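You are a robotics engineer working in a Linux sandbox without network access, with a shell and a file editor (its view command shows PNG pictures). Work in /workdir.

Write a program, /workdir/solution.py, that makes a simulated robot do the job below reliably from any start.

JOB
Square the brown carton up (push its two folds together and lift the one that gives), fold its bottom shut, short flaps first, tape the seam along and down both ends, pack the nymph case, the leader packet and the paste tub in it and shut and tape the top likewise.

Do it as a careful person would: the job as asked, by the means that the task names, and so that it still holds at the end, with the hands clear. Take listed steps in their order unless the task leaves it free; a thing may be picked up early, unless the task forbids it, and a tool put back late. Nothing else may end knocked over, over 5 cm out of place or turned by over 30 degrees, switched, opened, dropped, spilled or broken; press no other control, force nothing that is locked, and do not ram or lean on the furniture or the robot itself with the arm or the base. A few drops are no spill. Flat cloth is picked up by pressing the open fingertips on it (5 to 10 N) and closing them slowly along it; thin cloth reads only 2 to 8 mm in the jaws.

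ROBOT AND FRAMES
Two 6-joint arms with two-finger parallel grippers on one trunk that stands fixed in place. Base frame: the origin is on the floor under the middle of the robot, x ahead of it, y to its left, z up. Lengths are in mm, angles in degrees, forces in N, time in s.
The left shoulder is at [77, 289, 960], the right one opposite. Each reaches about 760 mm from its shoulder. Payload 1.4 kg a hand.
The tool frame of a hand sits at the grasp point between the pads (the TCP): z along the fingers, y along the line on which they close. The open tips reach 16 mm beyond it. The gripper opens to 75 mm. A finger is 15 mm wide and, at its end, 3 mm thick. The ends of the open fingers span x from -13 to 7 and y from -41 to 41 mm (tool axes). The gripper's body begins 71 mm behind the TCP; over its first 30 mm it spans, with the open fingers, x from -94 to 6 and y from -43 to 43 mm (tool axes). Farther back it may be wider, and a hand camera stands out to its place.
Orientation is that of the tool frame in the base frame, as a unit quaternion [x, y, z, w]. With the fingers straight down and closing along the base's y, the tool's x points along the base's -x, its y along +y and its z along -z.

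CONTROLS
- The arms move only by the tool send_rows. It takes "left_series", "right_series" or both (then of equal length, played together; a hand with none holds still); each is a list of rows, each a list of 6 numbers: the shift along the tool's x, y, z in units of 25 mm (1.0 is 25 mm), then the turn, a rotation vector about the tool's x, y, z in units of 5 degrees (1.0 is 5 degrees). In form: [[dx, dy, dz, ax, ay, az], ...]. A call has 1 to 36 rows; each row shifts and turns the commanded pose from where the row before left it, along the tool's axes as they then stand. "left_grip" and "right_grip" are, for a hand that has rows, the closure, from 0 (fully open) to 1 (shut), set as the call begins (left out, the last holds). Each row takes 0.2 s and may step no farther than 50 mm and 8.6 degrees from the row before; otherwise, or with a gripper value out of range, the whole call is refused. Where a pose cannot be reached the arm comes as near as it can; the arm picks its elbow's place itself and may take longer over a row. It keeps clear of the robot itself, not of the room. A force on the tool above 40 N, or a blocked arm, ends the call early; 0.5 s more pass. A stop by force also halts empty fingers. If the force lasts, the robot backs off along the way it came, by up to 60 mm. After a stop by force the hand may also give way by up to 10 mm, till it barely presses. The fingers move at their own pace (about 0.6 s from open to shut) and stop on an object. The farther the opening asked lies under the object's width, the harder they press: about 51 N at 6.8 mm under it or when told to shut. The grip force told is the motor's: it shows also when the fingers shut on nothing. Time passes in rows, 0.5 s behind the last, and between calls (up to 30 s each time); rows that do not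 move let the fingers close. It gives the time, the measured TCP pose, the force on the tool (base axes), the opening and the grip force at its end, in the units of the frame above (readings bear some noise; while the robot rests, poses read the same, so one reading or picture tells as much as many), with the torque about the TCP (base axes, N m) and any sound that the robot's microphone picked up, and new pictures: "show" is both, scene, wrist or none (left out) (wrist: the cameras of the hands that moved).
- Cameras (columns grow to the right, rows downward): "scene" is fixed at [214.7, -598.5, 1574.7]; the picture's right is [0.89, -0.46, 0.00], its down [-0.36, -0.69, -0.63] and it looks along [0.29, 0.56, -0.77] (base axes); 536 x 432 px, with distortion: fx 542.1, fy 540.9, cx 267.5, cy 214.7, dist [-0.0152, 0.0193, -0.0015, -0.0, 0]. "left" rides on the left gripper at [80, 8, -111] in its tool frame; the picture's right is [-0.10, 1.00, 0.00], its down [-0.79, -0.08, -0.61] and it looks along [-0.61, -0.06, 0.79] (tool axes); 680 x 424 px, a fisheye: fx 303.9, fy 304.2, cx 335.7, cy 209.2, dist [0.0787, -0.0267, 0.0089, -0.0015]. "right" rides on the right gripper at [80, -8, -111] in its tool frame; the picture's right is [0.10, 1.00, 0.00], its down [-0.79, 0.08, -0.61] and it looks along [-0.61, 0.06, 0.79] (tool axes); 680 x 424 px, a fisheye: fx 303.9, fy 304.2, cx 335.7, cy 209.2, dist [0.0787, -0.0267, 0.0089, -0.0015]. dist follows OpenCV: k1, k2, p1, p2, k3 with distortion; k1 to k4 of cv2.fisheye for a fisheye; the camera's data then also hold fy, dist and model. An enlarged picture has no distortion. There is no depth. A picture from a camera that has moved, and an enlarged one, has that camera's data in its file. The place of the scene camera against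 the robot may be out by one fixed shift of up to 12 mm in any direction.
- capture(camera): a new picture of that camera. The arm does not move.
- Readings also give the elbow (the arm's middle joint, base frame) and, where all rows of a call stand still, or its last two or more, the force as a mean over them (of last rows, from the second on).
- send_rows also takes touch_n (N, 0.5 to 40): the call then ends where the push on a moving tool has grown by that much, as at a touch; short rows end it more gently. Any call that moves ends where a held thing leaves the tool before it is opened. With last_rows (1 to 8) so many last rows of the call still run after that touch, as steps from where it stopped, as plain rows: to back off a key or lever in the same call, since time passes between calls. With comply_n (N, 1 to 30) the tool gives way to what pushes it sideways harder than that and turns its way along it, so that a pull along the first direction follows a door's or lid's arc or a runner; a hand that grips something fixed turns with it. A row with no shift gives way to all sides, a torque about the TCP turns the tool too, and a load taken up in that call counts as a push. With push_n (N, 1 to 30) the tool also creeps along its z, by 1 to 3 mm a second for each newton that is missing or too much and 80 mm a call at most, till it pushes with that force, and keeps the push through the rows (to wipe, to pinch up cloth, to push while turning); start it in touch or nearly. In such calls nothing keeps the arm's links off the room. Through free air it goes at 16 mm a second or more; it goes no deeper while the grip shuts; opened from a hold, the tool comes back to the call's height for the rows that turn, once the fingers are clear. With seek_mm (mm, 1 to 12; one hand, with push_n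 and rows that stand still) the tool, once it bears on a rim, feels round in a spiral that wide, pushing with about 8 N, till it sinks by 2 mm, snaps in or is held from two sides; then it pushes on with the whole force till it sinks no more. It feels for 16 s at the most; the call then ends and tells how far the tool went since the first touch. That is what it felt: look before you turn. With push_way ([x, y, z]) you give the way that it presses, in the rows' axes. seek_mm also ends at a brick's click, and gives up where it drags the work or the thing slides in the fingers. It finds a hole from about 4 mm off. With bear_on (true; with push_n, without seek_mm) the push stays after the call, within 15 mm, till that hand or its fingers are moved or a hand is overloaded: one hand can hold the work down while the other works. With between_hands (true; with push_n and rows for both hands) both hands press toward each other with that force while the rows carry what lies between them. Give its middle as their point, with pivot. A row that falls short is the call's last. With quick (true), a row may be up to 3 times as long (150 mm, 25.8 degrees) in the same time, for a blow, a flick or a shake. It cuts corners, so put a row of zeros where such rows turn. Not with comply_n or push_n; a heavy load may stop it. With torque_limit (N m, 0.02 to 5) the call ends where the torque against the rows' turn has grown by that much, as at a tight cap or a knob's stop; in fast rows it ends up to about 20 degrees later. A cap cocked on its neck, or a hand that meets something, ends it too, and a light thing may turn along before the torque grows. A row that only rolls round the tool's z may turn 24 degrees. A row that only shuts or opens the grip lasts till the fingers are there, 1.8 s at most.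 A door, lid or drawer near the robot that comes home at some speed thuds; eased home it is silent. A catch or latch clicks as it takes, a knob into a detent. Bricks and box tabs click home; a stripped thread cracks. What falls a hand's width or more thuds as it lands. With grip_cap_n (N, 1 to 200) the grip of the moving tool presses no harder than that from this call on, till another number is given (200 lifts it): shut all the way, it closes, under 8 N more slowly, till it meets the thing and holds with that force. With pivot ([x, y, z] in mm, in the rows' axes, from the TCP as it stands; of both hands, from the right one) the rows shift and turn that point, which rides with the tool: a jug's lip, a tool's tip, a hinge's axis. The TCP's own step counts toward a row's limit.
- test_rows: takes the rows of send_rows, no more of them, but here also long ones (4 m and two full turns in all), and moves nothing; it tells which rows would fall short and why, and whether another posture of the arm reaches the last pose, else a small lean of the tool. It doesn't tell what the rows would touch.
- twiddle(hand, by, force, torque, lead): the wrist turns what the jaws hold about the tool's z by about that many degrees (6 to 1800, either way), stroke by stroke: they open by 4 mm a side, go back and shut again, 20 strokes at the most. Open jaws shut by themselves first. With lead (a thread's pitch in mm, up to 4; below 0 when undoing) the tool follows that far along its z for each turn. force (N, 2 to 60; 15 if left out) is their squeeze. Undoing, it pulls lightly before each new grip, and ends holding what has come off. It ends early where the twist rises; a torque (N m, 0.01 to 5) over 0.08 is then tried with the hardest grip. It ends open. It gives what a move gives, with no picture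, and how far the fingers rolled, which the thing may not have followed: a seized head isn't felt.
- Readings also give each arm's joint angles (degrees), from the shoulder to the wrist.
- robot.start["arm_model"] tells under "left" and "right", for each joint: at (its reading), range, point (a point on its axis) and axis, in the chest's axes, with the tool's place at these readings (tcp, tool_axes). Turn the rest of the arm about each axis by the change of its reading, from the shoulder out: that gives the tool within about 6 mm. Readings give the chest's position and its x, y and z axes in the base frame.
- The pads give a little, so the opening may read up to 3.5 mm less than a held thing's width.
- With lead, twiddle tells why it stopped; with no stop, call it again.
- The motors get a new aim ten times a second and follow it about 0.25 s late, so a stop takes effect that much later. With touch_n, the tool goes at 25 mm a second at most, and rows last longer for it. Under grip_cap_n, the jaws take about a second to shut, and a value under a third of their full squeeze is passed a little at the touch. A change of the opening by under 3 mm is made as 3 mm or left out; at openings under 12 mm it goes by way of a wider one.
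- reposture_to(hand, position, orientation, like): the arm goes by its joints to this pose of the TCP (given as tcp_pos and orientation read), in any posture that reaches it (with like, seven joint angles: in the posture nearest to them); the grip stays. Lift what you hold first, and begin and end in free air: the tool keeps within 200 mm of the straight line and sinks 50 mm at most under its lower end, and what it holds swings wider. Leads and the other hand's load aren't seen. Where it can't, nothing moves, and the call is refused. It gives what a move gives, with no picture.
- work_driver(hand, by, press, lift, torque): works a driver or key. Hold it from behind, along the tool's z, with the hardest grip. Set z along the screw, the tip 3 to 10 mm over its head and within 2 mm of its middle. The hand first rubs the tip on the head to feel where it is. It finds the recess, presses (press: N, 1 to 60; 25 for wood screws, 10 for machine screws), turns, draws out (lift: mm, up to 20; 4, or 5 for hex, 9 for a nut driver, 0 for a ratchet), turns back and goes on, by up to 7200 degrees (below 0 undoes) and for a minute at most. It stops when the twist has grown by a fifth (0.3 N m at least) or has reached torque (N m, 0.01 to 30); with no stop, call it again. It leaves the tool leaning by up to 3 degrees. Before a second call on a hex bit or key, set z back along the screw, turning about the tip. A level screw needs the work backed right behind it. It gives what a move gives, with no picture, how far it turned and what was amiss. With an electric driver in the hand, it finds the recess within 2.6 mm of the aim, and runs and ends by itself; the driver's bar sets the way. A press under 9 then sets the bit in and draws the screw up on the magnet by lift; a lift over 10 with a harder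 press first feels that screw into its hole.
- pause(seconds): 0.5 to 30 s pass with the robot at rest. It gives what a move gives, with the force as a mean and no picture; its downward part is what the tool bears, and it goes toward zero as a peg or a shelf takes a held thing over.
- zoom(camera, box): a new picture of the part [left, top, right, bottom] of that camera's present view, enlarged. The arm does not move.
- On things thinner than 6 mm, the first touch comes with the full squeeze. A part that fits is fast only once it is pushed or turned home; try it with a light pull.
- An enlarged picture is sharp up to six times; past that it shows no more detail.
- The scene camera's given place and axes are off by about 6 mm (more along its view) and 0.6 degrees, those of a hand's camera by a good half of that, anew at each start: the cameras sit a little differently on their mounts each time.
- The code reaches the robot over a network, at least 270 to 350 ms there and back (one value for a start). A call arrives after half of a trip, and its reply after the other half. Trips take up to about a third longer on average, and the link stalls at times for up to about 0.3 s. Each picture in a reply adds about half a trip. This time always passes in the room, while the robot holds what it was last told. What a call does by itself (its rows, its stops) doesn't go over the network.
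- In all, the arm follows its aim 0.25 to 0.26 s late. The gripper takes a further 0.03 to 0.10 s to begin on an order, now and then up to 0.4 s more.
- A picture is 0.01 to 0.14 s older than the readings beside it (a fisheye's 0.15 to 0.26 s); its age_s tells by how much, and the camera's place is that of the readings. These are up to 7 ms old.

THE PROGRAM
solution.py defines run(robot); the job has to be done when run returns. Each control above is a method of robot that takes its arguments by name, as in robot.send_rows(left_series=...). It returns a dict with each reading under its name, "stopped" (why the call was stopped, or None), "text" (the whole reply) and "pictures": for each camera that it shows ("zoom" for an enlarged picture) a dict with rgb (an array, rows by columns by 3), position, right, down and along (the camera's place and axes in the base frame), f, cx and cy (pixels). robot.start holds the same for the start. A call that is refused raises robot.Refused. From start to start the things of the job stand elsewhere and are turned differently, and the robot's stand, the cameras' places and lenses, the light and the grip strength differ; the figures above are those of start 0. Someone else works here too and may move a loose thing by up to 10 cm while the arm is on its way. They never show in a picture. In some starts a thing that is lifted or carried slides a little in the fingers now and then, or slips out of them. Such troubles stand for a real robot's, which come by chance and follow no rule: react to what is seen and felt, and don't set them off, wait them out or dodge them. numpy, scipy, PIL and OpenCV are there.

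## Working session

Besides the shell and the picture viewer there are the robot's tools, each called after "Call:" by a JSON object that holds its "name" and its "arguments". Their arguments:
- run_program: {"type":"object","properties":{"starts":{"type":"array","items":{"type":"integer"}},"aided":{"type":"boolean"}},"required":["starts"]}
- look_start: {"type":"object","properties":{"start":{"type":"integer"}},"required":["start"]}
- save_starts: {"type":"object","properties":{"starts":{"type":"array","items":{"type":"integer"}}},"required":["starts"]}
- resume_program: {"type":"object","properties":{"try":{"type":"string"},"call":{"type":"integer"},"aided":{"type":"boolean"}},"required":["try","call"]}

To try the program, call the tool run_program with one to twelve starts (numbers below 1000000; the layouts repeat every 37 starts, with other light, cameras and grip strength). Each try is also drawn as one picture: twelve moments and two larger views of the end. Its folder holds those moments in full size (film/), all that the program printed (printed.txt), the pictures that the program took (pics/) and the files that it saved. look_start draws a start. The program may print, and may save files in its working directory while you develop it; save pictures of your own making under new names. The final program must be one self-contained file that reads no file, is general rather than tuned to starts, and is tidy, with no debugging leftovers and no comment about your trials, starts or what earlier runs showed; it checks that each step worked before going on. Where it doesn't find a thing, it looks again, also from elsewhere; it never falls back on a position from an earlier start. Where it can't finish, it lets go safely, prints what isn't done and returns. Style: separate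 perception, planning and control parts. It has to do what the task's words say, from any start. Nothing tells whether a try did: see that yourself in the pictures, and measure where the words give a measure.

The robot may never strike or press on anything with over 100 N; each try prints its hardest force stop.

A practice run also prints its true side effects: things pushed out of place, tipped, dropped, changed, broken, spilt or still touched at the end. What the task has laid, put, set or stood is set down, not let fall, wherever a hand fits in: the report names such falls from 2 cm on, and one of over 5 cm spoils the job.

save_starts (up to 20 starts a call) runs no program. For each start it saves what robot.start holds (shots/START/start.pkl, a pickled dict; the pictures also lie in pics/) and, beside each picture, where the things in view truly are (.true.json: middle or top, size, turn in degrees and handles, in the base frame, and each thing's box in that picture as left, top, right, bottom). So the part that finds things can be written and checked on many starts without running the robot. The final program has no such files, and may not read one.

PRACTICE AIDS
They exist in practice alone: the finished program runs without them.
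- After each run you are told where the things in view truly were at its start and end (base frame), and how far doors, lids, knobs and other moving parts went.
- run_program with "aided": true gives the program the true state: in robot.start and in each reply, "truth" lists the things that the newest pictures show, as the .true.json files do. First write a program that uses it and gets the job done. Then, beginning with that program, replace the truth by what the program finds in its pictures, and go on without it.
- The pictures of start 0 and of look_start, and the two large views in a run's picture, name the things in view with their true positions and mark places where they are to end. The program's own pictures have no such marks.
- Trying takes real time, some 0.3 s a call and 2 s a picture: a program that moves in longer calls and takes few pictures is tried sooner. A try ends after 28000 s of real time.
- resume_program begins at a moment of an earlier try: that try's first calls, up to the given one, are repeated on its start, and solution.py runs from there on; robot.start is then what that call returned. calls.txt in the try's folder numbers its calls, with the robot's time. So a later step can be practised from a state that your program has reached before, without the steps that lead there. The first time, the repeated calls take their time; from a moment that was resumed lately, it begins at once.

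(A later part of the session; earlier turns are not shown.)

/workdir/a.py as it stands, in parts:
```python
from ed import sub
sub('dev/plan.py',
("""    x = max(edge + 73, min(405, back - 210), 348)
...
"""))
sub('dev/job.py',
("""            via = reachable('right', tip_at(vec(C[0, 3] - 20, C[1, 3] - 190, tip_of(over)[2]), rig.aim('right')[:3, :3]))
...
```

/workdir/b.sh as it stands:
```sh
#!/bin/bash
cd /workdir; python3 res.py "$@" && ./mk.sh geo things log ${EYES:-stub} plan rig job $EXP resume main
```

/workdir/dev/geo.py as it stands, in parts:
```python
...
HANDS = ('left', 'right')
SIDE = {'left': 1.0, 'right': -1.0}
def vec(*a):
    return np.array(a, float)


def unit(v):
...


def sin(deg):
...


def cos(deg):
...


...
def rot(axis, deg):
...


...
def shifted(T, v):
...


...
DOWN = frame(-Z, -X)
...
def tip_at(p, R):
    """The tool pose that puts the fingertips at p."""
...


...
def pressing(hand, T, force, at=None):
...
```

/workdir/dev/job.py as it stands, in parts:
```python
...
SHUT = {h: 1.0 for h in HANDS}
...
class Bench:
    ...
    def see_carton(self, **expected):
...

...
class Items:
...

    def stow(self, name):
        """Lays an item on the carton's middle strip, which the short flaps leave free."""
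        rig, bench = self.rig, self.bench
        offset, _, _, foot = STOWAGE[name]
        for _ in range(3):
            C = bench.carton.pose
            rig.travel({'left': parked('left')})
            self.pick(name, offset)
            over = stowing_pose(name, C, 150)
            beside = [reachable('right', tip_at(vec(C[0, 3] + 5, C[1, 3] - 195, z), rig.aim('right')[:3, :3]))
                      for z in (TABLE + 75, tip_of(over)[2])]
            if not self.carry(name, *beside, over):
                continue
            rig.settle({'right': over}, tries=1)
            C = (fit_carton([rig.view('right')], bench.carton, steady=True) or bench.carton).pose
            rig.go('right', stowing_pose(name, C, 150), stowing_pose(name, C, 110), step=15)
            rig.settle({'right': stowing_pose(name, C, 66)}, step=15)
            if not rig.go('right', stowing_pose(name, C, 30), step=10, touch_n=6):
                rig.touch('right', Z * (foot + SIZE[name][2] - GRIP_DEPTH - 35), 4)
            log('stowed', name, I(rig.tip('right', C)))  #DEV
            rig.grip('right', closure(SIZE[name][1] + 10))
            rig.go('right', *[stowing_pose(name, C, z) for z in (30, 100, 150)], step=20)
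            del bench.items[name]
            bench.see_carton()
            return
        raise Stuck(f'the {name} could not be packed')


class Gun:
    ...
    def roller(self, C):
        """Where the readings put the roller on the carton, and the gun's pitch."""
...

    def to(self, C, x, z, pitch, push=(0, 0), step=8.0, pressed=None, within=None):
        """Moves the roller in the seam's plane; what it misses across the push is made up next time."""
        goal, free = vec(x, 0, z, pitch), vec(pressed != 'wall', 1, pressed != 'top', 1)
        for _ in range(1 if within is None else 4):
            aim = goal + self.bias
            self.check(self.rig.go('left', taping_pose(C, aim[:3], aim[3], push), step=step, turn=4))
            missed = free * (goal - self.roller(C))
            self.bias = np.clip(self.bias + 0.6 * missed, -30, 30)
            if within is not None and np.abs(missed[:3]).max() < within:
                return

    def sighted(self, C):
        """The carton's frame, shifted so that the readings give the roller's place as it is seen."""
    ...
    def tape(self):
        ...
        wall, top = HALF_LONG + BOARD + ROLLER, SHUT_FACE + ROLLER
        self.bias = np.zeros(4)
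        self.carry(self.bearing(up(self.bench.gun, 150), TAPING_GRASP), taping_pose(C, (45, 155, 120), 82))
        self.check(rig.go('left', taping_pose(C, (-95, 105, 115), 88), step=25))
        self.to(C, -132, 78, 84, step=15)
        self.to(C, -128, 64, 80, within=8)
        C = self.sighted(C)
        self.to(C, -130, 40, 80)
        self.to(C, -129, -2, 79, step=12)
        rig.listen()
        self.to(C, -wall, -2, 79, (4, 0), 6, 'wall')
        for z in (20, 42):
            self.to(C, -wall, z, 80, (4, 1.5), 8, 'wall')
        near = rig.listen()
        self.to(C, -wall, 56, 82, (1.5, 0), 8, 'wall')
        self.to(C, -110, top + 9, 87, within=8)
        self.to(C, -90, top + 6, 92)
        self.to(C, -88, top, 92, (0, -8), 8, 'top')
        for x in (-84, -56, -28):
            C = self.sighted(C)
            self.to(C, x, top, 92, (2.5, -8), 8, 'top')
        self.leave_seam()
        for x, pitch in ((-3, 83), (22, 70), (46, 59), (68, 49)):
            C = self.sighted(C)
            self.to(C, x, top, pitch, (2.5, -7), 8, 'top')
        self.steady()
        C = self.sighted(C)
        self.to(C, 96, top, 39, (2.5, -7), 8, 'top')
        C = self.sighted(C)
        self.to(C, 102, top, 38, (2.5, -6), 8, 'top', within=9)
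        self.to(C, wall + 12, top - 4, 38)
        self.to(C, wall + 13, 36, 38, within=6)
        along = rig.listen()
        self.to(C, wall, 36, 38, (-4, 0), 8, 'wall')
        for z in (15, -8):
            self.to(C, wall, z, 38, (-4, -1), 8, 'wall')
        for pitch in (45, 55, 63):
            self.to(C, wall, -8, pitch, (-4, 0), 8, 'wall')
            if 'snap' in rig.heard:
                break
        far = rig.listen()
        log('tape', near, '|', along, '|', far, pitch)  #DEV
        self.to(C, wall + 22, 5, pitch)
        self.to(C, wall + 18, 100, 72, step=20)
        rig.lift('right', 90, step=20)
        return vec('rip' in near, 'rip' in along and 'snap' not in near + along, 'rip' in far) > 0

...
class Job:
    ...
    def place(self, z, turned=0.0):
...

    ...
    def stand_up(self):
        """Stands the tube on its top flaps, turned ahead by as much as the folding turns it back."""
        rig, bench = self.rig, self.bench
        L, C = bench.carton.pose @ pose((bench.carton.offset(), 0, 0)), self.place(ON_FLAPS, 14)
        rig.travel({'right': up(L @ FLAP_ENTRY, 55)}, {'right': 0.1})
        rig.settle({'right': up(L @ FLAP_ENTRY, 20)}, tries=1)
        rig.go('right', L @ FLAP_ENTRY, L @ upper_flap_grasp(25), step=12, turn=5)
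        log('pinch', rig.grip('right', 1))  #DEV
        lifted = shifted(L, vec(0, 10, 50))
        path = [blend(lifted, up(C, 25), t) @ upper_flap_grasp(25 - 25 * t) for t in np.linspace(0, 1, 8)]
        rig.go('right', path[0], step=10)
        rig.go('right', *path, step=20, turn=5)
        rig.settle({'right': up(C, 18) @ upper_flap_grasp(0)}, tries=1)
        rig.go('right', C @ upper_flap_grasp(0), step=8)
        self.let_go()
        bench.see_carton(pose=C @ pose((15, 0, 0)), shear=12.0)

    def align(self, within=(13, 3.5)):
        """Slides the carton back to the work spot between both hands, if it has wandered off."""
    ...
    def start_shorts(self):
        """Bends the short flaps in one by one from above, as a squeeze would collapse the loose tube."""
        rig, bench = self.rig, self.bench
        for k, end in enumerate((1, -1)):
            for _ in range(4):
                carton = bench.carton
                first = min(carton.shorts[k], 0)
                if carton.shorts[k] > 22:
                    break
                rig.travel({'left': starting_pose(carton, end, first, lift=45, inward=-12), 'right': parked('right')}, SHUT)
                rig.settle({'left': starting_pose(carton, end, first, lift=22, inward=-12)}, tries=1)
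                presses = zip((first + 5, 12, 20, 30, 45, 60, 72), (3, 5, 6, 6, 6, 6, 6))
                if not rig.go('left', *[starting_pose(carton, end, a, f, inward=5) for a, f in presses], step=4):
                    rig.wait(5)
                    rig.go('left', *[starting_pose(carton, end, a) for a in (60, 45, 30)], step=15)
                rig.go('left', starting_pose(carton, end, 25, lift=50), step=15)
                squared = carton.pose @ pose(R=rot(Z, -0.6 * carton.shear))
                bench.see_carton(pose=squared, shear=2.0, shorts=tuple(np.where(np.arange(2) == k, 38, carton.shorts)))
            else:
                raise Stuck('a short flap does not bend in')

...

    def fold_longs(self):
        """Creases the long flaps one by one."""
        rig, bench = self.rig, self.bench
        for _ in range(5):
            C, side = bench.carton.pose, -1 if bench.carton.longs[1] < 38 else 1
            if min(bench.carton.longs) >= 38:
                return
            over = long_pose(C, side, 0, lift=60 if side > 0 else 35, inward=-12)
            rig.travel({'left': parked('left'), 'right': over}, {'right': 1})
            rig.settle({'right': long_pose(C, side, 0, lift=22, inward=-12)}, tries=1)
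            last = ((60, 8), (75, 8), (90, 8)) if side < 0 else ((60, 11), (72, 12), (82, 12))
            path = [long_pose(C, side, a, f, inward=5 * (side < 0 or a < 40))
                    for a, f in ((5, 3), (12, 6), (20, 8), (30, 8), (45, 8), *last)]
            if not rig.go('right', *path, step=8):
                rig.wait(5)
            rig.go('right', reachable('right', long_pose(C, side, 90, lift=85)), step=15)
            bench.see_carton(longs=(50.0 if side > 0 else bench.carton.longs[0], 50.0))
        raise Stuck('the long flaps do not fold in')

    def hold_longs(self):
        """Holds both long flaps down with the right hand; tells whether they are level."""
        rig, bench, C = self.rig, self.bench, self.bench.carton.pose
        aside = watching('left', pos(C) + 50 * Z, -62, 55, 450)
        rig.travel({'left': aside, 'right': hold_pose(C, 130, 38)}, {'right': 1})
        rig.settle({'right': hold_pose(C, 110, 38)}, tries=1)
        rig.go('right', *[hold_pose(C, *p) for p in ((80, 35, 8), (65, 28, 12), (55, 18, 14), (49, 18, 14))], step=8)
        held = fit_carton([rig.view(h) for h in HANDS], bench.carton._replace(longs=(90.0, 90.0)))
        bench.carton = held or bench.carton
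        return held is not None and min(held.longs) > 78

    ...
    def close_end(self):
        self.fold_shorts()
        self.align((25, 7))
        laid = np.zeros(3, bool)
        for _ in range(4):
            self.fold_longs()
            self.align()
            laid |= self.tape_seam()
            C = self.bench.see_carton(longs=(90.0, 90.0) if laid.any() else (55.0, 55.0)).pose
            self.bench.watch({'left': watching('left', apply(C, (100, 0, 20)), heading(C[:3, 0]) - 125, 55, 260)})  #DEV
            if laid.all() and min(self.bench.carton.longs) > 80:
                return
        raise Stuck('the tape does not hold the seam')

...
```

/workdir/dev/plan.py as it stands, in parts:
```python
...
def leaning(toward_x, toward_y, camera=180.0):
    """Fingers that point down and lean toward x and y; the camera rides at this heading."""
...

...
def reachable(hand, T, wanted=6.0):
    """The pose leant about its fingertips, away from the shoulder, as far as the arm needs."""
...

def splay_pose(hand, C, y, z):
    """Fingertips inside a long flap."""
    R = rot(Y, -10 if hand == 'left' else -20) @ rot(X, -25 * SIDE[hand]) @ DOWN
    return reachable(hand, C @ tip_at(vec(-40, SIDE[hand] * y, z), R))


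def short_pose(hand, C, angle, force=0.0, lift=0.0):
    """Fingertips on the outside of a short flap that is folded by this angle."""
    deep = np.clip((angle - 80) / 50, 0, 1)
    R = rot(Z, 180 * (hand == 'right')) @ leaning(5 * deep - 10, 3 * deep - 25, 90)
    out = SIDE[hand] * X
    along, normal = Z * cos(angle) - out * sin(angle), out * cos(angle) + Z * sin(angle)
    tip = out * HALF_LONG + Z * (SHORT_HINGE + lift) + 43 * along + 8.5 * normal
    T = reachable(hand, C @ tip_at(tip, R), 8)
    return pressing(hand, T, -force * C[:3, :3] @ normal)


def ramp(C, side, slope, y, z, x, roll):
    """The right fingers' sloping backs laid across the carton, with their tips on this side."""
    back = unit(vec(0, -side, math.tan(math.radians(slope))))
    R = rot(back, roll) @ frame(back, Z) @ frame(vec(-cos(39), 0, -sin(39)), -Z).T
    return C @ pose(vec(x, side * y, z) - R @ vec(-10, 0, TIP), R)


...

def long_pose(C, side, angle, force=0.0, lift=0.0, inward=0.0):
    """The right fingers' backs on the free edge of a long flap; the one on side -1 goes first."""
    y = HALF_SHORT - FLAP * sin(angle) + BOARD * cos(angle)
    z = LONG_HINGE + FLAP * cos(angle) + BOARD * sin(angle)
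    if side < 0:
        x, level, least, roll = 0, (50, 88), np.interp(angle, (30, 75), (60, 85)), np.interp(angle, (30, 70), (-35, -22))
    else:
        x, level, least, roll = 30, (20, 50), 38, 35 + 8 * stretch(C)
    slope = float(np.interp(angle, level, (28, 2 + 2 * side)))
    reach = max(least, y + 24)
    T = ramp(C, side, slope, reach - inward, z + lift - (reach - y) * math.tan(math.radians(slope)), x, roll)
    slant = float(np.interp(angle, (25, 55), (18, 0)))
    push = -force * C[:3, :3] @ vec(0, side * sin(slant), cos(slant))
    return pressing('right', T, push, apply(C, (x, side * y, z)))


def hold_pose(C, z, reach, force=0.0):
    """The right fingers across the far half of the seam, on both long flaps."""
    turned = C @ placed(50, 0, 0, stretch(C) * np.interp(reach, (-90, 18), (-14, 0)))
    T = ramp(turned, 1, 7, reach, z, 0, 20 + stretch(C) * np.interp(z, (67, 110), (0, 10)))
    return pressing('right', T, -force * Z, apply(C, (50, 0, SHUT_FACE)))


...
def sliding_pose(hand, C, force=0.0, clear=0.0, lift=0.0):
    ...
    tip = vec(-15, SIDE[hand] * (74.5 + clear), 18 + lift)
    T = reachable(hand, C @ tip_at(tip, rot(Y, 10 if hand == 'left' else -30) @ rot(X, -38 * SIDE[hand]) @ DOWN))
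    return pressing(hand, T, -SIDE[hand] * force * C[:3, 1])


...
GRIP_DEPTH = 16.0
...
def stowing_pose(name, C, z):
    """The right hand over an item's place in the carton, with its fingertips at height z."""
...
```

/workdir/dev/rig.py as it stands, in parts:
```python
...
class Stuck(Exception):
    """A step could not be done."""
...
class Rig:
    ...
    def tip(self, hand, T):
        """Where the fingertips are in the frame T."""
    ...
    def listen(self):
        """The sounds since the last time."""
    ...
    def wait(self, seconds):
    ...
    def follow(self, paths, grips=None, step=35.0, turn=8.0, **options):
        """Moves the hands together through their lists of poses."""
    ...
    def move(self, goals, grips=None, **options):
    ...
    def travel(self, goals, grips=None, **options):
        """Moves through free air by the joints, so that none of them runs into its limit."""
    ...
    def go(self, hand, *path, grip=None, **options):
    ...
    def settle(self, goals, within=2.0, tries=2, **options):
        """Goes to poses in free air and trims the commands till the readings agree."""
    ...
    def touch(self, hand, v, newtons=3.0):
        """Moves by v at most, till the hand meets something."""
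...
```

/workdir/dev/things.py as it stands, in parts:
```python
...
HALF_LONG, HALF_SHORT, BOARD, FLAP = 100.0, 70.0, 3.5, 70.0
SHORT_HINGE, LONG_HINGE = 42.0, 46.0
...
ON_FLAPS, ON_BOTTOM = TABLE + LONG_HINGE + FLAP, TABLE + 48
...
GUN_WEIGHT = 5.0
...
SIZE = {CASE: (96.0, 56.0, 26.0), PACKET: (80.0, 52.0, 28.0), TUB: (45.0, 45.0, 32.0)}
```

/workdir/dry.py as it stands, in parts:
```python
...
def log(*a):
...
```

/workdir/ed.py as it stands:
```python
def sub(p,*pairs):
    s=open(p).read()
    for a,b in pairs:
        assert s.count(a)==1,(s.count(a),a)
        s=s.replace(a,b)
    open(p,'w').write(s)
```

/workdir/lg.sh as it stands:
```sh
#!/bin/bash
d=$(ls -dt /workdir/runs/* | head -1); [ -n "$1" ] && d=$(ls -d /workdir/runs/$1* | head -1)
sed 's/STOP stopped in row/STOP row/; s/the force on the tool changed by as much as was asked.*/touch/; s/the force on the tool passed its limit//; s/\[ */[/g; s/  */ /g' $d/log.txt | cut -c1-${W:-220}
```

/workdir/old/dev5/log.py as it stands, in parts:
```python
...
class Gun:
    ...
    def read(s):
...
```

```bash
cd /workdir; W=170 ./lg.sh 078_start17 | grep -n -B2 -A70 -m1 'hold_longs' | cut -c1-150 | sed -n 8,75p
```

```text
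250-#618 take l 431,439,838 d16,-8,-8 r-1,-1,-1 F-2,-2,1 w75 m27 
251-#619 take l 429,437,809 d15,-9,-7 r-1,-1,0 F0,1,1 w75 m27 
252-#620 take l 422,449,813 d8,2,-3 r0,-1,1 F2,1,-1 w75 m28 
253- > find_gun 479,260,759 yaw-61
254-#621 take l 417,447,797 d3,0,1 r0,0,1 F0,-1,0 w75 m28 
255-#622 take l 418,448,796 d3,2,0 r1,-1,0 F1,1,0 w75 m29 
256-#624 take l 413,447,757 d-1,1,1 r1,0,0 F0,0,1 w75 m29 
257-#625 take l 413,447,757 d-1,1,1 r1,0,0 F-1,-1,2 w22 m29 
258-#628 carry l 420,451,901 d0,10,-12 r3,2,0 F0,0,-6 w22 m27 
259-#636 carry l 321,194,1174 d10,14,-3 r1,3,1 F0,1,-2 w22 m30 
260-#638 tape l 211,57,1173 d-2,16,-12 r6,2,-3 F1,-1,-3 w22 m40 
261-#640 to l 251,-37,1133 d-6,20,-18 r7,1,-1 F0,2,-6 w22 m47 
262-#642 to l 271,-38,1117 d-3,19,-13 r7,1,0 F0,0,-2 w22 m43 
263-#643 to l 269,-41,1111 d-5,18,-14 r7,1,0 F0,0,-3 w22 m42 
264- > fit_carton 368,39,846 yaw37 sh2 S92,97 L90,84
265- guess -128,2,67
266- > find_roller -135,2,62
267-#645 to l 272,-40,1089 d-6,18,-14 r7,2,0 F-1,0,-3 w22 m38 
268-#646 to l 274,-38,1046 d-8,17,-14 r7,2,0 F0,0,-2 w22 m30 
269-#649 to l 289,-31,1045 d-21,5,-14 r2,7,-4 F-3,-2,-2 w22 m30 
270-#650 to l 289,-31,1078 d-18,4,-13 r2,6,-4 F-3,-3,-6 w22 m34 rip
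271-#652 to l 289,-24,1100 d-14,5,-8 r1,5,-4 F-2,-3,-6 w22 m36 
272-#653 to l 278,-19,1100 d-7,12,-8 r4,2,-2 F0,0,-7 w22 m36 
273-#655 to l 268,-31,1119 d-5,15,-6 r4,1,-1 F0,1,-6 w22 m41 
274-#656 to l 268,-32,1112 d-7,16,-6 r4,2,-1 F0,0,-2 w22 m40 
275-#658 to l 268,-36,1102 d-3,7,33 r-2,-4,-1 F-1,2,8 w22 m38 rip
276- > fit_carton 370,39,846 yaw38 sh2 S92,97 L90,90
277- guess -92,3,57
278- > find_roller -92,6,59
279-#660 to l 280,-31,1099 d-7,3,34 r-3,-3,-2 F-1,0,5 w22 m38 rip
280- > fit_carton 370,39,846 yaw38 sh2 S92,97 L90,90
281- guess -69,2,59
282- > find_roller -70,2,59
283-#662 to l 308,-12,1098 d0,7,32 r-2,-5,-1 F-2,-1,6 w22 m37 rip
284- > fit_carton 370,39,846 yaw38 sh2 S92,97 L90,90
285- guess -35,-1,58
286- > find_roller -35,1,59
287-#664 to l 326,-2,1099 d-1,4,31 r-2,-5,-1 F-3,0,7 w22 m38 rip
288-#666 leave_seam r 398,83,925 d5,3,0 r0,-1,-1 F-4,-2,0 w0 m32 
289-#668 leave_seam r 473,3,934 d13,8,2 r0,-1,-1 F-4,-1,-1 w0 m26 
290- > fit_carton 371,38,846 yaw38 sh2 S93,97 L90,90
291- guess -18,-4,59
292- > find_roller -17,-3,59
293-#671 to l 372,32,1103 d1,5,25 r-1,-5,0 F-2,0,4 w22 m39 rip
294- > fit_carton 369,40,846 yaw38 sh2 S93,97 L90,90
295- guess 10,-9,58
296- > find_roller 8,-12,59
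297-#675 to l 428,79,1098 d1,1,25 r-2,-3,-1 F-2,1,8 w22 m42 rip
298- > fit_carton 370,40,846 yaw38 sh2 S93,97 L90,90
299- guess 33,-15,56
300- > find_roller 29,-13,60
301-#678 to l 473,123,1081 d-2,-1,23 r-4,1,0 F-2,-2,11 w22 m43 rip
302- > fit_carton 368,42,846 yaw38 sh2 S93,97 L90,90
303- guess 45,-8,56
304- > find_roller 46,-12,60
305-#680 to l 508,158,1051 d-1,-2,13 r-6,7,1 F-1,-3,12 w23 m35 
306-#683 steady r 377,-2,933 d4,0,1 r1,1,1 F3,1,0 w0 m30 
307-#685 steady r 379,-12,909 d4,7,17 r4,2,-1 F0,-1,12 w0 m32 
308- > fit_carton 364,47,846 yaw38 sh2 S93,97 L90,90
309- guess 57,-1,50
310- > find_roller 51,-9,59
311-#688 to l 541,197,1017 d-10,-8,6 r-7,12,-1 F-3,-2,11 w23 m28 rip, rip
312- > fit_carton 364,48,846 yaw38 sh2 S93,97 L90,90
313- guess 71,9,52
314- > find_roller 70,8,59
315-#689 to l 552,199,1014 d-13,-11,3 r-8,14,-2 F-4,-2,10 w23 m28 
```

```bash
cd /workdir; W=170 ./lg.sh 078_start17 | sed -n 315,335p | cut -c1-150; echo; W=170 ./lg.sh 078_start18 | grep -n -A24 -m1 ' steady' | cut -c1-150
```

```text
#689 to l 552,199,1014 d-13,-11,3 r-8,14,-2 F-4,-2,10 w23 m28 
#691 to l 558,200,1021 d-15,-11,2 r-8,14,-3 F-1,-2,9 w23 m28 rip
#692 to l 562,199,1026 d-16,-11,3 r-8,14,-3 F-3,0,11 w23 m29 
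#693 to l 591,218,1017 d5,1,-11 r3,-2,1 F-4,-1,-3 w22 m25 
#695 to l 587,217,1000 d5,0,-11 r3,-1,1 F-1,-1,-3 w22 m24 
#696 to l 586,217,1003 d6,0,-11 r3,-2,0 F0,0,-3 w22 m24 
#698 to l 568,207,1003 d11,6,-10 r4,-5,1 F6,3,-4 w22 m22 
#699 to l 564,197,984 d9,5,-6 r4,-5,2 F2,2,-3 w22 m23 
#701 to l 563,195,961 d8,5,-5 r4,-5,2 F0,2,-3 w22 m24 
#703 to l 548,183,974 d10,7,-8 r4,-7,2 F6,3,-5 w22 m26 
#704 to l 528,168,998 d15,12,0 r4,-6,3 F6,5,-2 w22 m30 
#706 to l 508,156,1012 d18,15,8 r3,-7,4 F7,6,1 w22 m33 
tape rip | ripripripripripripriprip, riprip | 63
#708 to l 522,170,1010 d-1,1,-9 r1,1,0 F-3,0,-4 w22 m34 
#710 to l 506,155,1116 d4,3,-11 r1,1,-1 F1,0,-6 w22 m37 
#712 tape r 388,-14,988 d13,4,6 r2,-1,0 F-2,-2,-1 w0 m13 
#720 carry l 422,449,944 d5,8,-4 r3,0,-1 F-3,-2,-6 w22 m19 snap
#723 carry l 411,444,778 d-7,2,-4 r2,2,-1 F0,0,-2 w22 m32 
#725 release l 408,446,756 d-4,-1,2 r0,0,-1 F-2,-2,8 w22 m32 
#726 release l 408,446,757 d-4,-1,3 r0,0,-1 F0,0,1 w60 m32 
#728 release l 423,452,863 d11,5,-3 r1,-1,-1 F0,1,-1 w60 m32 

219:#508 steady r 378,1,934 d1,1,2 r1,1,1 F3,1,1 w0 m28 
220-#510 steady r 379,-9,906 d0,7,13 r4,1,0 F2,-1,11 w0 m31 
221- > fit_carton 370,50,846 yaw36 sh2 S96,90 L90,90
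222- guess 64,1,56
223- > find_roller 63,-5,59
224-#513 to l 537,185,1038 d-6,-3,9 r-6,10,-1 F-2,-2,11 w22 m28 rip
225- > fit_carton 370,50,846 yaw36 sh2 S96,90 L90,90
226- guess 80,9,55
227- > find_roller 75,6,59
228-#515 to l 548,191,1036 d-9,-4,6 r-6,11,-2 F-2,-2,9 w22 m27 rip
229-#516 to l 552,191,1042 d-10,-3,6 r-7,10,-2 F-2,0,8 w22 m27 
230-#518 to l 577,203,1036 d5,4,-7 r3,-3,1 F-4,-1,-3 w22 m23 
231-#519 to l 578,204,1018 d5,4,-8 r2,-2,1 F1,0,-2 w22 m23 
232-#521 to l 564,194,1018 d14,10,-9 r4,-6,2 F6,3,-6 w22 m21 rip
233-#522 to l 561,187,1004 d12,9,-2 r3,-6,3 F3,3,-2 w22 m22 rip
234-#524 to l 561,185,979 d13,9,-3 r4,-6,2 F3,2,-4 w22 m23 rip
235-#525 to l 545,173,994 d15,10,-4 r4,-8,3 F6,4,-6 w22 m25 
236-#527 to l 524,158,1016 d20,13,3 r3,-7,4 F7,4,-2 w22 m28 snap
237-tape rip | ripripripripripripriprip | ripripripsnap 55
238-#529 to l 538,172,1021 d2,4,-9 r1,0,0 F-2,0,-3 w22 m29 
239-#532 to l 496,142,1136 d3,5,-10 r1,1,0 F-1,0,-6 w22 m37 
240-#533 tape r 387,-10,985 d8,5,3 r2,-1,-1 F0,0,-1 w0 m11 
241-#541 carry l 434,420,942 d3,7,-6 r3,0,-1 F-3,-2,-5 w22 m19 
242-#544 carry l 427,418,777 d-6,4,-6 r2,1,0 F-1,0,-2 w22 m31 
243-#546 release l 427,414,758 d1,-5,4 r-2,-1,-1 F-2,1,5 w22 m31 
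```

```bash
cd /workdir; W=170 ./lg.sh 078_start18 | awk '/== 7/{f=1} f' | grep -E 'to l|find_roller|^tape|steady' | cut -c1-120 | sed -n 1,48p;  W=170 ./lg.sh 078_start18 | grep '^tape'; cat env.py
```

```text
#941 to l 228,-21,1054 d-20,22,-27 r7,1,0 F-1,1,-5 w22 m28 
#942 to l 255,-22,1043 d-20,20,-23 r7,1,0 F0,0,-3 w22 m26 
 > find_roller -113,13,54
#944 to l 244,-44,1032 d-23,18,-22 r7,1,-1 F0,0,-2 w22 m26 
#946 to l 253,-39,986 d-22,20,-24 r7,1,0 F0,0,-2 w22 m20 
#948 to l 266,-34,988 d-34,7,-19 r1,7,-4 F-5,-1,-2 w22 m20 rip
#950 to l 265,-34,1022 d-33,7,-15 r1,6,-4 F-2,-2,-8 w22 m23 snap, rip
#952 to l 263,-28,1043 d-30,6,-8 r0,4,-4 F-2,-2,-5 w22 m23 
#953 to l 252,-24,1042 d-22,13,-9 r3,1,-2 F1,-2,-4 w22 m23 
#955 to l 239,-32,1051 d-22,17,-17 r4,1,-1 F-1,1,-6 w22 m27 
#956 to l 240,-37,1054 d-23,17,-18 r4,1,-1 F0,2,-6 w22 m29 
#957 to l 244,-37,1048 d-24,17,-20 r5,2,-1 F1,1,-3 w22 m29 
#959 to l 247,-38,1038 d-18,11,17 r-1,-4,-1 F-2,2,5 w22 m28 rip
 > find_roller -85,7,59
#961 to l 258,-36,1034 d-19,8,20 r-2,-3,-1 F-1,0,5 w22 m27 rip
 > find_roller -64,2,58
#963 to l 282,-20,1035 d-14,9,20 r-1,-5,0 F-1,-1,3 w22 m27 rip
 > find_roller -37,1,59
#965 to l 301,-8,1037 d-15,8,20 r-1,-5,-1 F-3,1,3 w22 m27 rip
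 > find_roller -22,-6,59
#972 to l 350,27,1044 d-12,8,17 r0,-4,0 F-2,0,2 w22 m28 rip
 > find_roller 6,-10,59
#975 to l 403,70,1042 d-13,4,16 r-1,-3,0 F-2,0,6 w22 m32 
 > find_roller 24,-17,59
#978 to l 449,114,1029 d-13,0,17 r-2,0,-1 F-1,-1,8 w22 m37 
 > find_roller 42,-14,60
#981 to l 488,152,1005 d-13,-2,14 r-4,5,0 F-1,-1,10 w22 m34 rip
#984 steady r 365,9,863 d-1,2,0 r1,1,1 F3,2,-1 w0 m37 
#986 steady r 366,-2,836 d0,7,13 r4,1,0 F0,-2,10 w0 m38 
 > find_roller 52,-8,60
#989 to l 529,189,978 d-17,-6,9 r-5,9,-1 F-2,-2,8 w22 m28 rip
 > find_roller 76,1,59
#990 to l 541,198,978 d-16,-6,8 r-5,8,-1 F-3,-1,6 w22 m27 rip
#992 to l 544,199,982 d-16,-7,8 r-5,8,-2 F-3,-2,8 w22 m27 
#993 to l 564,214,976 d-3,1,-2 r3,-3,1 F-4,-1,-2 w22 m23 
#995 to l 565,213,955 d-5,0,-5 r3,-1,0 F-3,0,-4 w22 m23 
#996 to l 568,212,960 d-5,0,-5 r2,-1,0 F1,1,-5 w22 m23 
#997 to l 555,205,959 d6,8,-4 r5,-7,3 F7,4,-5 w22 m21 rip
#999 to l 553,199,940 d5,7,0 r4,-6,3 F3,4,-2 w22 m22 rip
#1000 to l 552,198,919 d4,8,1 r5,-6,3 F2,2,-2 w22 m22 rip, snap, rip
#1002 to l 536,185,932 d6,9,-1 r5,-8,3 F5,4,-5 w22 m24 
tape ripsnap, rip | ripripripripripripriprip | ripriprip, snap, rip 45
#1004 to l 556,197,948 d-7,-1,-3 r2,-1,0 F-3,-1,-2 w22 m26 
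#1006 to l 483,153,1077 d-12,4,-5 r1,1,-1 F3,1,-4 w22 m36 snap
#1076 to l 226,-23,1053 d-24,20,-28 r7,1,1 F0,2,-6 w22 m27 
#1077 to l 256,-24,1044 d-21,17,-24 r6,1,1 F-2,1,-3 w22 m26 
 > find_roller -113,14,59
#1079 to l 248,-44,1026 d-24,16,-24 r6,1,0 F0,1,-3 w22 m26 
tape rip | ripripripripripripriprip | ripripripsnap 55
tape ripsnap, rip | ripripripripripripriprip | ripriprip, snap, rip 45
tape ripsnap, rip | ripripripripripripripriprip | ripriprip, snap, rip 45
tape | | 63
tape ripsnap, rip | ripripripripripripripriprip | ripriprip, snap, rip 45
import os,glob,pickle,sys
from res import recs
_src=''.join(open(f'/workdir/dev/{n}.py').read()+'\n' for n in ('geo','things','plan'))
exec(_src)
np.set_printoptions(precision=1, suppress=True, linewidth=200)
def I(v): return ','.join(str(int(round(x))) for x in v)
def rundir(r): return sorted(glob.glob(f'/workdir/runs/{r}*'))[0]
def rpose(r,h): return pose(r[h+'_tcp_pos'],Rotation.from_quat(r[h+'_orientation']).as_matrix())
```

```bash
cd /workdir; cat > e1.py <<'E'
from ed import sub
import re
s=open('dev/plan.py').read()
a=s.index('def long_pose'); b=s.index('def hold_pose')
s=s[:a]+s[b:]
a=s.index('def short_pose'); b=s.index('def ramp')
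s=s[:a]+'''def flap_pose(hand, C, hinge, angle, R, force):
    """Fingertips on the outside of the flap at this point of its hinge, which is folded by this angle."""
    out = unit(hinge * (np.abs(hinge) > 60) * (1, 1, 0))
    along, normal = Z * cos(angle) - out * sin(angle), out * cos(angle) + Z * sin(angle)
    T = reachable(hand, C @ tip_at(hinge + 43 * along + 8.5 * normal, R), 8)
    return pressing(hand, T, -force * C[:3, :3] @ normal)


def short_pose(hand, C, angle, force=0.0, lift=0.0):
    deep = np.clip((angle - 80) / 50, 0, 1)
    R = rot(Z, 180 * (hand == 'right')) @ leaning(5 * deep - 10, 3 * deep - 25, 90)
    return flap_pose(hand, C, vec(SIDE[hand] * HALF_LONG, 0, SHORT_HINGE + lift), angle, R, force)


def long_pose(hand, C, angle, force=0.0, lift=0.0):
    return flap_pose(hand, C, vec(-15, SIDE[hand] * HALF_SHORT, LONG_HINGE + lift), angle, from_side(hand), force)


'''+s[b:]
s=s.replace('''def splay_pose(''','''def from_side(hand):
    """Fingers that lean in toward a long side of the carton."""
    return rot(Y, 10 if hand == 'left' else -30) @ rot(X, -38 * SIDE[hand]) @ DOWN


def splay_pose(''')
s=s.replace("C @ tip_at(tip, rot(Y, 10 if hand == 'left' else -30) @ rot(X, -38 * SIDE[hand]) @ DOWN))","C @ tip_at(tip, from_side(hand)))")
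open('dev/plan.py','w').write(s)

s=open('dev/job.py').read()
a=s.index('    def fold_longs'); b=s.index('    def hold_longs')
s=s[:a]+'''    def fold_longs(self):
        """Creases both long flaps at once, so that they stay leaning in."""
        rig, bench = self.rig, self.bench
        for more in (0, 2, 4, None):
            C, now = bench.carton.pose, dict(zip(HANDS, bench.carton.longs))
            if min(now.values()) >= 38:
                return
            if more is None:
                raise Stuck('the long flaps do not fold in')
            rig.travel({h: long_pose(h, C, now[h] - 28, lift=62) for h in HANDS}, SHUT)
            rig.settle({h: long_pose(h, C, now[h] - 28) for h in HANDS}, tries=1, step=15)
            angles = np.linspace(min(now.values()), 88, 7)
            if not rig.follow({h: [long_pose(h, C, max(a, now[h]), np.clip(a / 4, 0, 7 + more)) for a in angles] for h in HANDS}, step=5):
                rig.wait(5)
                rig.follow({h: [long_pose(h, C, a) for a in (70, 45, 20)] for h in HANDS}, step=15)
            rig.move({h: long_pose(h, C, 10, lift=62) for h in HANDS}, step=20)
            bench.see_carton(longs=(48.0, 48.0))

'''+s[b:]
open('dev/job.py','w').write(s)
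sub('dev/job.py',
("self.place(ON_FLAPS, 14)","shifted(self.place(ON_FLAPS, 12), vec(-8, -20, 0))"),
("""        for _ in range(4):
            C, now = bench.carton.pose, dict(zip(HANDS, bench.carton.shorts))""","""        for _ in range(4):
            self.align((28, 10))
            C, now = bench.carton.pose, dict(zip(HANDS, bench.carton.shorts))"""),
("""        self.align((25, 7))
        laid""","""        self.align((28, 10))
        laid"""),
("""            if not rig.go('right', stowing_pose(name, C, 30), step=10, touch_n=6):
                rig.touch('right', Z * (foot + SIZE[name][2] - GRIP_DEPTH - 35), 4)
""","""            self.lower(name, C, foot + SIZE[name][2] - GRIP_DEPTH)
"""),
("""    def stow(self, name):""","""    def lower(self, name, C, depth):
        \"\"\"Lowers the held item into the carton till it rests or the fingertips are at this depth.\"\"\"
        rig = self.rig
        for _ in range(4):
            before = rig.tip('right', C)[2]
            way = [stowing_pose(name, C, z) for z in (30, depth - 5) if z < before - 4]
            if not way or not rig.go('right', *way, step=10, touch_n=4):
                return
            if rig.tip('right', C)[2] < depth + 12 or rig.tip('right', C)[2] > before - 3:
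                return

    def stow(self, name):"""),
("""            missed = free * (goal - self.roller(C))
            self.bias = np.clip(self.bias + 0.6 * missed, -30, 30)
""","""            missed = free * (goal - self.roller(C))
            self.bias = np.clip(self.bias + 0.6 * missed, -30, 30)
            if pressed == 'top':
                self.bias[2] += np.clip(self.rig.last['left_force'][2] + GUN_WEIGHT - 1 + push[1], -5, 8)
"""),
("""        self.to(C, -129, -2, 79, step=12)
        rig.listen()
        self.to(C, -wall, -2, 79, (4, 0), 6, 'wall')
        for z in (20, 42):
            self.to(C, -wall, z, 80, (4, 1.5), 8, 'wall')
        near = rig.listen()
""","""        self.to(C, -129, 4, 79, step=12, within=4)
        rig.listen()
        self.to(C, -wall, 4, 79, (4, 0), 6, 'wall')
        self.to(C, -wall, 20, 80, (4, 1.5), 8, 'wall')
        start = rig.listen()
        self.to(C, -wall, 42, 80, (4, 1.5), 8, 'wall')
        near = rig.listen()
"""),
("""        self.to(C, 96, top, 39, (2.5, -7), 8, 'top')
        C = self.sighted(C)
        self.to(C, 102, top, 38, (2.5, -6), 8, 'top', within=9)
        self.to(C, wall + 12, top - 4, 38)
""","""        self.to(C, 92, top, 40, (2.5, -6), 8, 'top')
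        C = self.sighted(C)
        self.to(C, 100, top, 38, (2.5, -6), 8, 'top', within=9)
        self.bias[2] = lifted
        self.to(C, wall + 12, top - 4, 38)
"""),
("""        self.to(C, -88, top, 92, (0, -8), 8, 'top')
""","""        lifted = self.bias[2]
        self.to(C, -88, top, 92, (0, -8), 8, 'top')
"""),
("""        for z in (15, -8):
            self.to(C, wall, z, 38, (-4, -1), 8, 'wall')
        for pitch in (45, 55, 63):
            self.to(C, wall, -8, pitch, (-4, 0), 8, 'wall')
            if 'snap' in rig.heard:
                break
        far = rig.listen()
        log('tape', near, '|', along, '|', far, pitch)  #DEV
        self.to(C, wall + 22, 5, pitch)
""","""        for z in (18, 2):
            self.to(C, wall, z, 38, (-4, -1), 8, 'wall')
        far = rig.listen()
        for pitch in (45, 55, 63):
            self.to(C, wall, 2, pitch, (-4, 0), 8, 'wall')
            if 'snap' in rig.heard:
                break
        log('tape', start, '|', near, '|', along, '|', far, '|', rig.heard, pitch)  #DEV
        self.to(C, wall + 22, 12, pitch)
"""),
("vec('rip' in near, 'rip' in along","vec('rip' in start + near, 'rip' in along"),
)
E
python3 e1.py; sed -i "s/s.w\[h\]$/s.w[h]; r[h+'_force']=vec(0,0,3)/" dry.py; grep -n "_force" dry.py | cut -c1-80; python3 dry.py 0 3 17 18 34 2>&1 | tail -40
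```

```text
18:        for h in HANDS: r[h+'_tcp_pos']=pos(s.T[h]); r[h+'_orientation']=Rota
0 d [ 100. -100.] 448,22,28 {'ny': '522,-324', 'le': '450,-427', 'pa': '437,-545'} 4start_shorts:584/ik-l-1 4start_shorts:587/ik-l-1 4fold_shorts:607/arms-3 4tape:357/gunarm-6 5turn_over:703/ik-l-3 7tape:357/gunarm-7
3 d [-50. 100.] 352,93,42 {'ny': '293,-210', 'le': '307,-339', 'pa': '286,-447'} 4tape:357/gunarm-5 5turn_over:684/trunk-l-8 5turn_over:685/trunk-l-15 5turn_over:686/trunk-l-9 5turn_over:696/trunk-l-25 5turn_over:697/trunk-l-20 7tape:343/trunk-l-13 7tape:345/trunk-l-6 7tape:354/trunk-l-12 7tape:357/trunk-l-3 7tape:357/gunarm-6
17 d [  0. -50.] 360,52,38 {'le': '354,-491'} 4tape:357/gunarm-6 5turn_over:684/trunk-l-1 5turn_over:685/trunk-l-6 5turn_over:686/trunk-l-1 7tape:343/trunk-l-12 7tape:345/trunk-l-5 7tape:354/trunk-l-11 7tape:357/trunk-l-2 7tape:357/gunarm-8
18 d [   0. -100.] 360,52,38 {'pa': '332,-520'} 4tape:357/gunarm-6 5turn_over:684/trunk-l-1 5turn_over:685/trunk-l-6 5turn_over:686/trunk-l-1 7tape:343/trunk-l-12 7tape:345/trunk-l-5 7tape:354/trunk-l-11 7tape:357/trunk-l-2 7tape:357/gunarm-8
34 d [100. 100.] 448,22,28 {'ny': '448,-259', 'le': '448,-341', 'pa': '443,-495'} 4start_shorts:584/ik-l-1 4start_shorts:587/ik-l-1 4fold_shorts:607/arms-3 4tape:357/gunarm-6 5turn_over:703/ik-l-3 7tape:357/gunarm-7
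```

```bash
cd /workdir; cat > e1.py <<'E'
from ed import sub
sub('dev/plan.py',
('''def flap_pose(hand, C, hinge, angle, R, force):
    """Fingertips on the outside of the flap at this point of its hinge, which is folded by this angle."""
    out = unit(hinge * (np.abs(hinge) > 60) * (1, 1, 0))
''','''def flap_pose(hand, C, hinge, out, angle, R, force):
    """Fingertips on the outside of a flap that is folded by this angle, over this point of its hinge."""
'''),
("SHORT_HINGE + lift), angle, R, force)","SHORT_HINGE + lift), SIDE[hand] * X, angle, R, force)"),
("    return flap_pose(hand, C, vec(-15, SIDE[hand] * HALF_SHORT, LONG_HINGE + lift), angle, from_side(hand), force)",
 "    out = SIDE[hand] * Y\n    return flap_pose(hand, C, vec(-15, 0, LONG_HINGE + lift) + HALF_SHORT * out, out, angle, from_side(hand), force)"))
sub('dev/job.py',("[2] + GUN_WEIGHT - 1 + push[1], -5, 8)","[2] + push[1] + 2, -4, 8)"))
E
python3 e1.py; ./b.sh - 0 9; python3 -m py_compile solution.py
```

```text
(no output)
```

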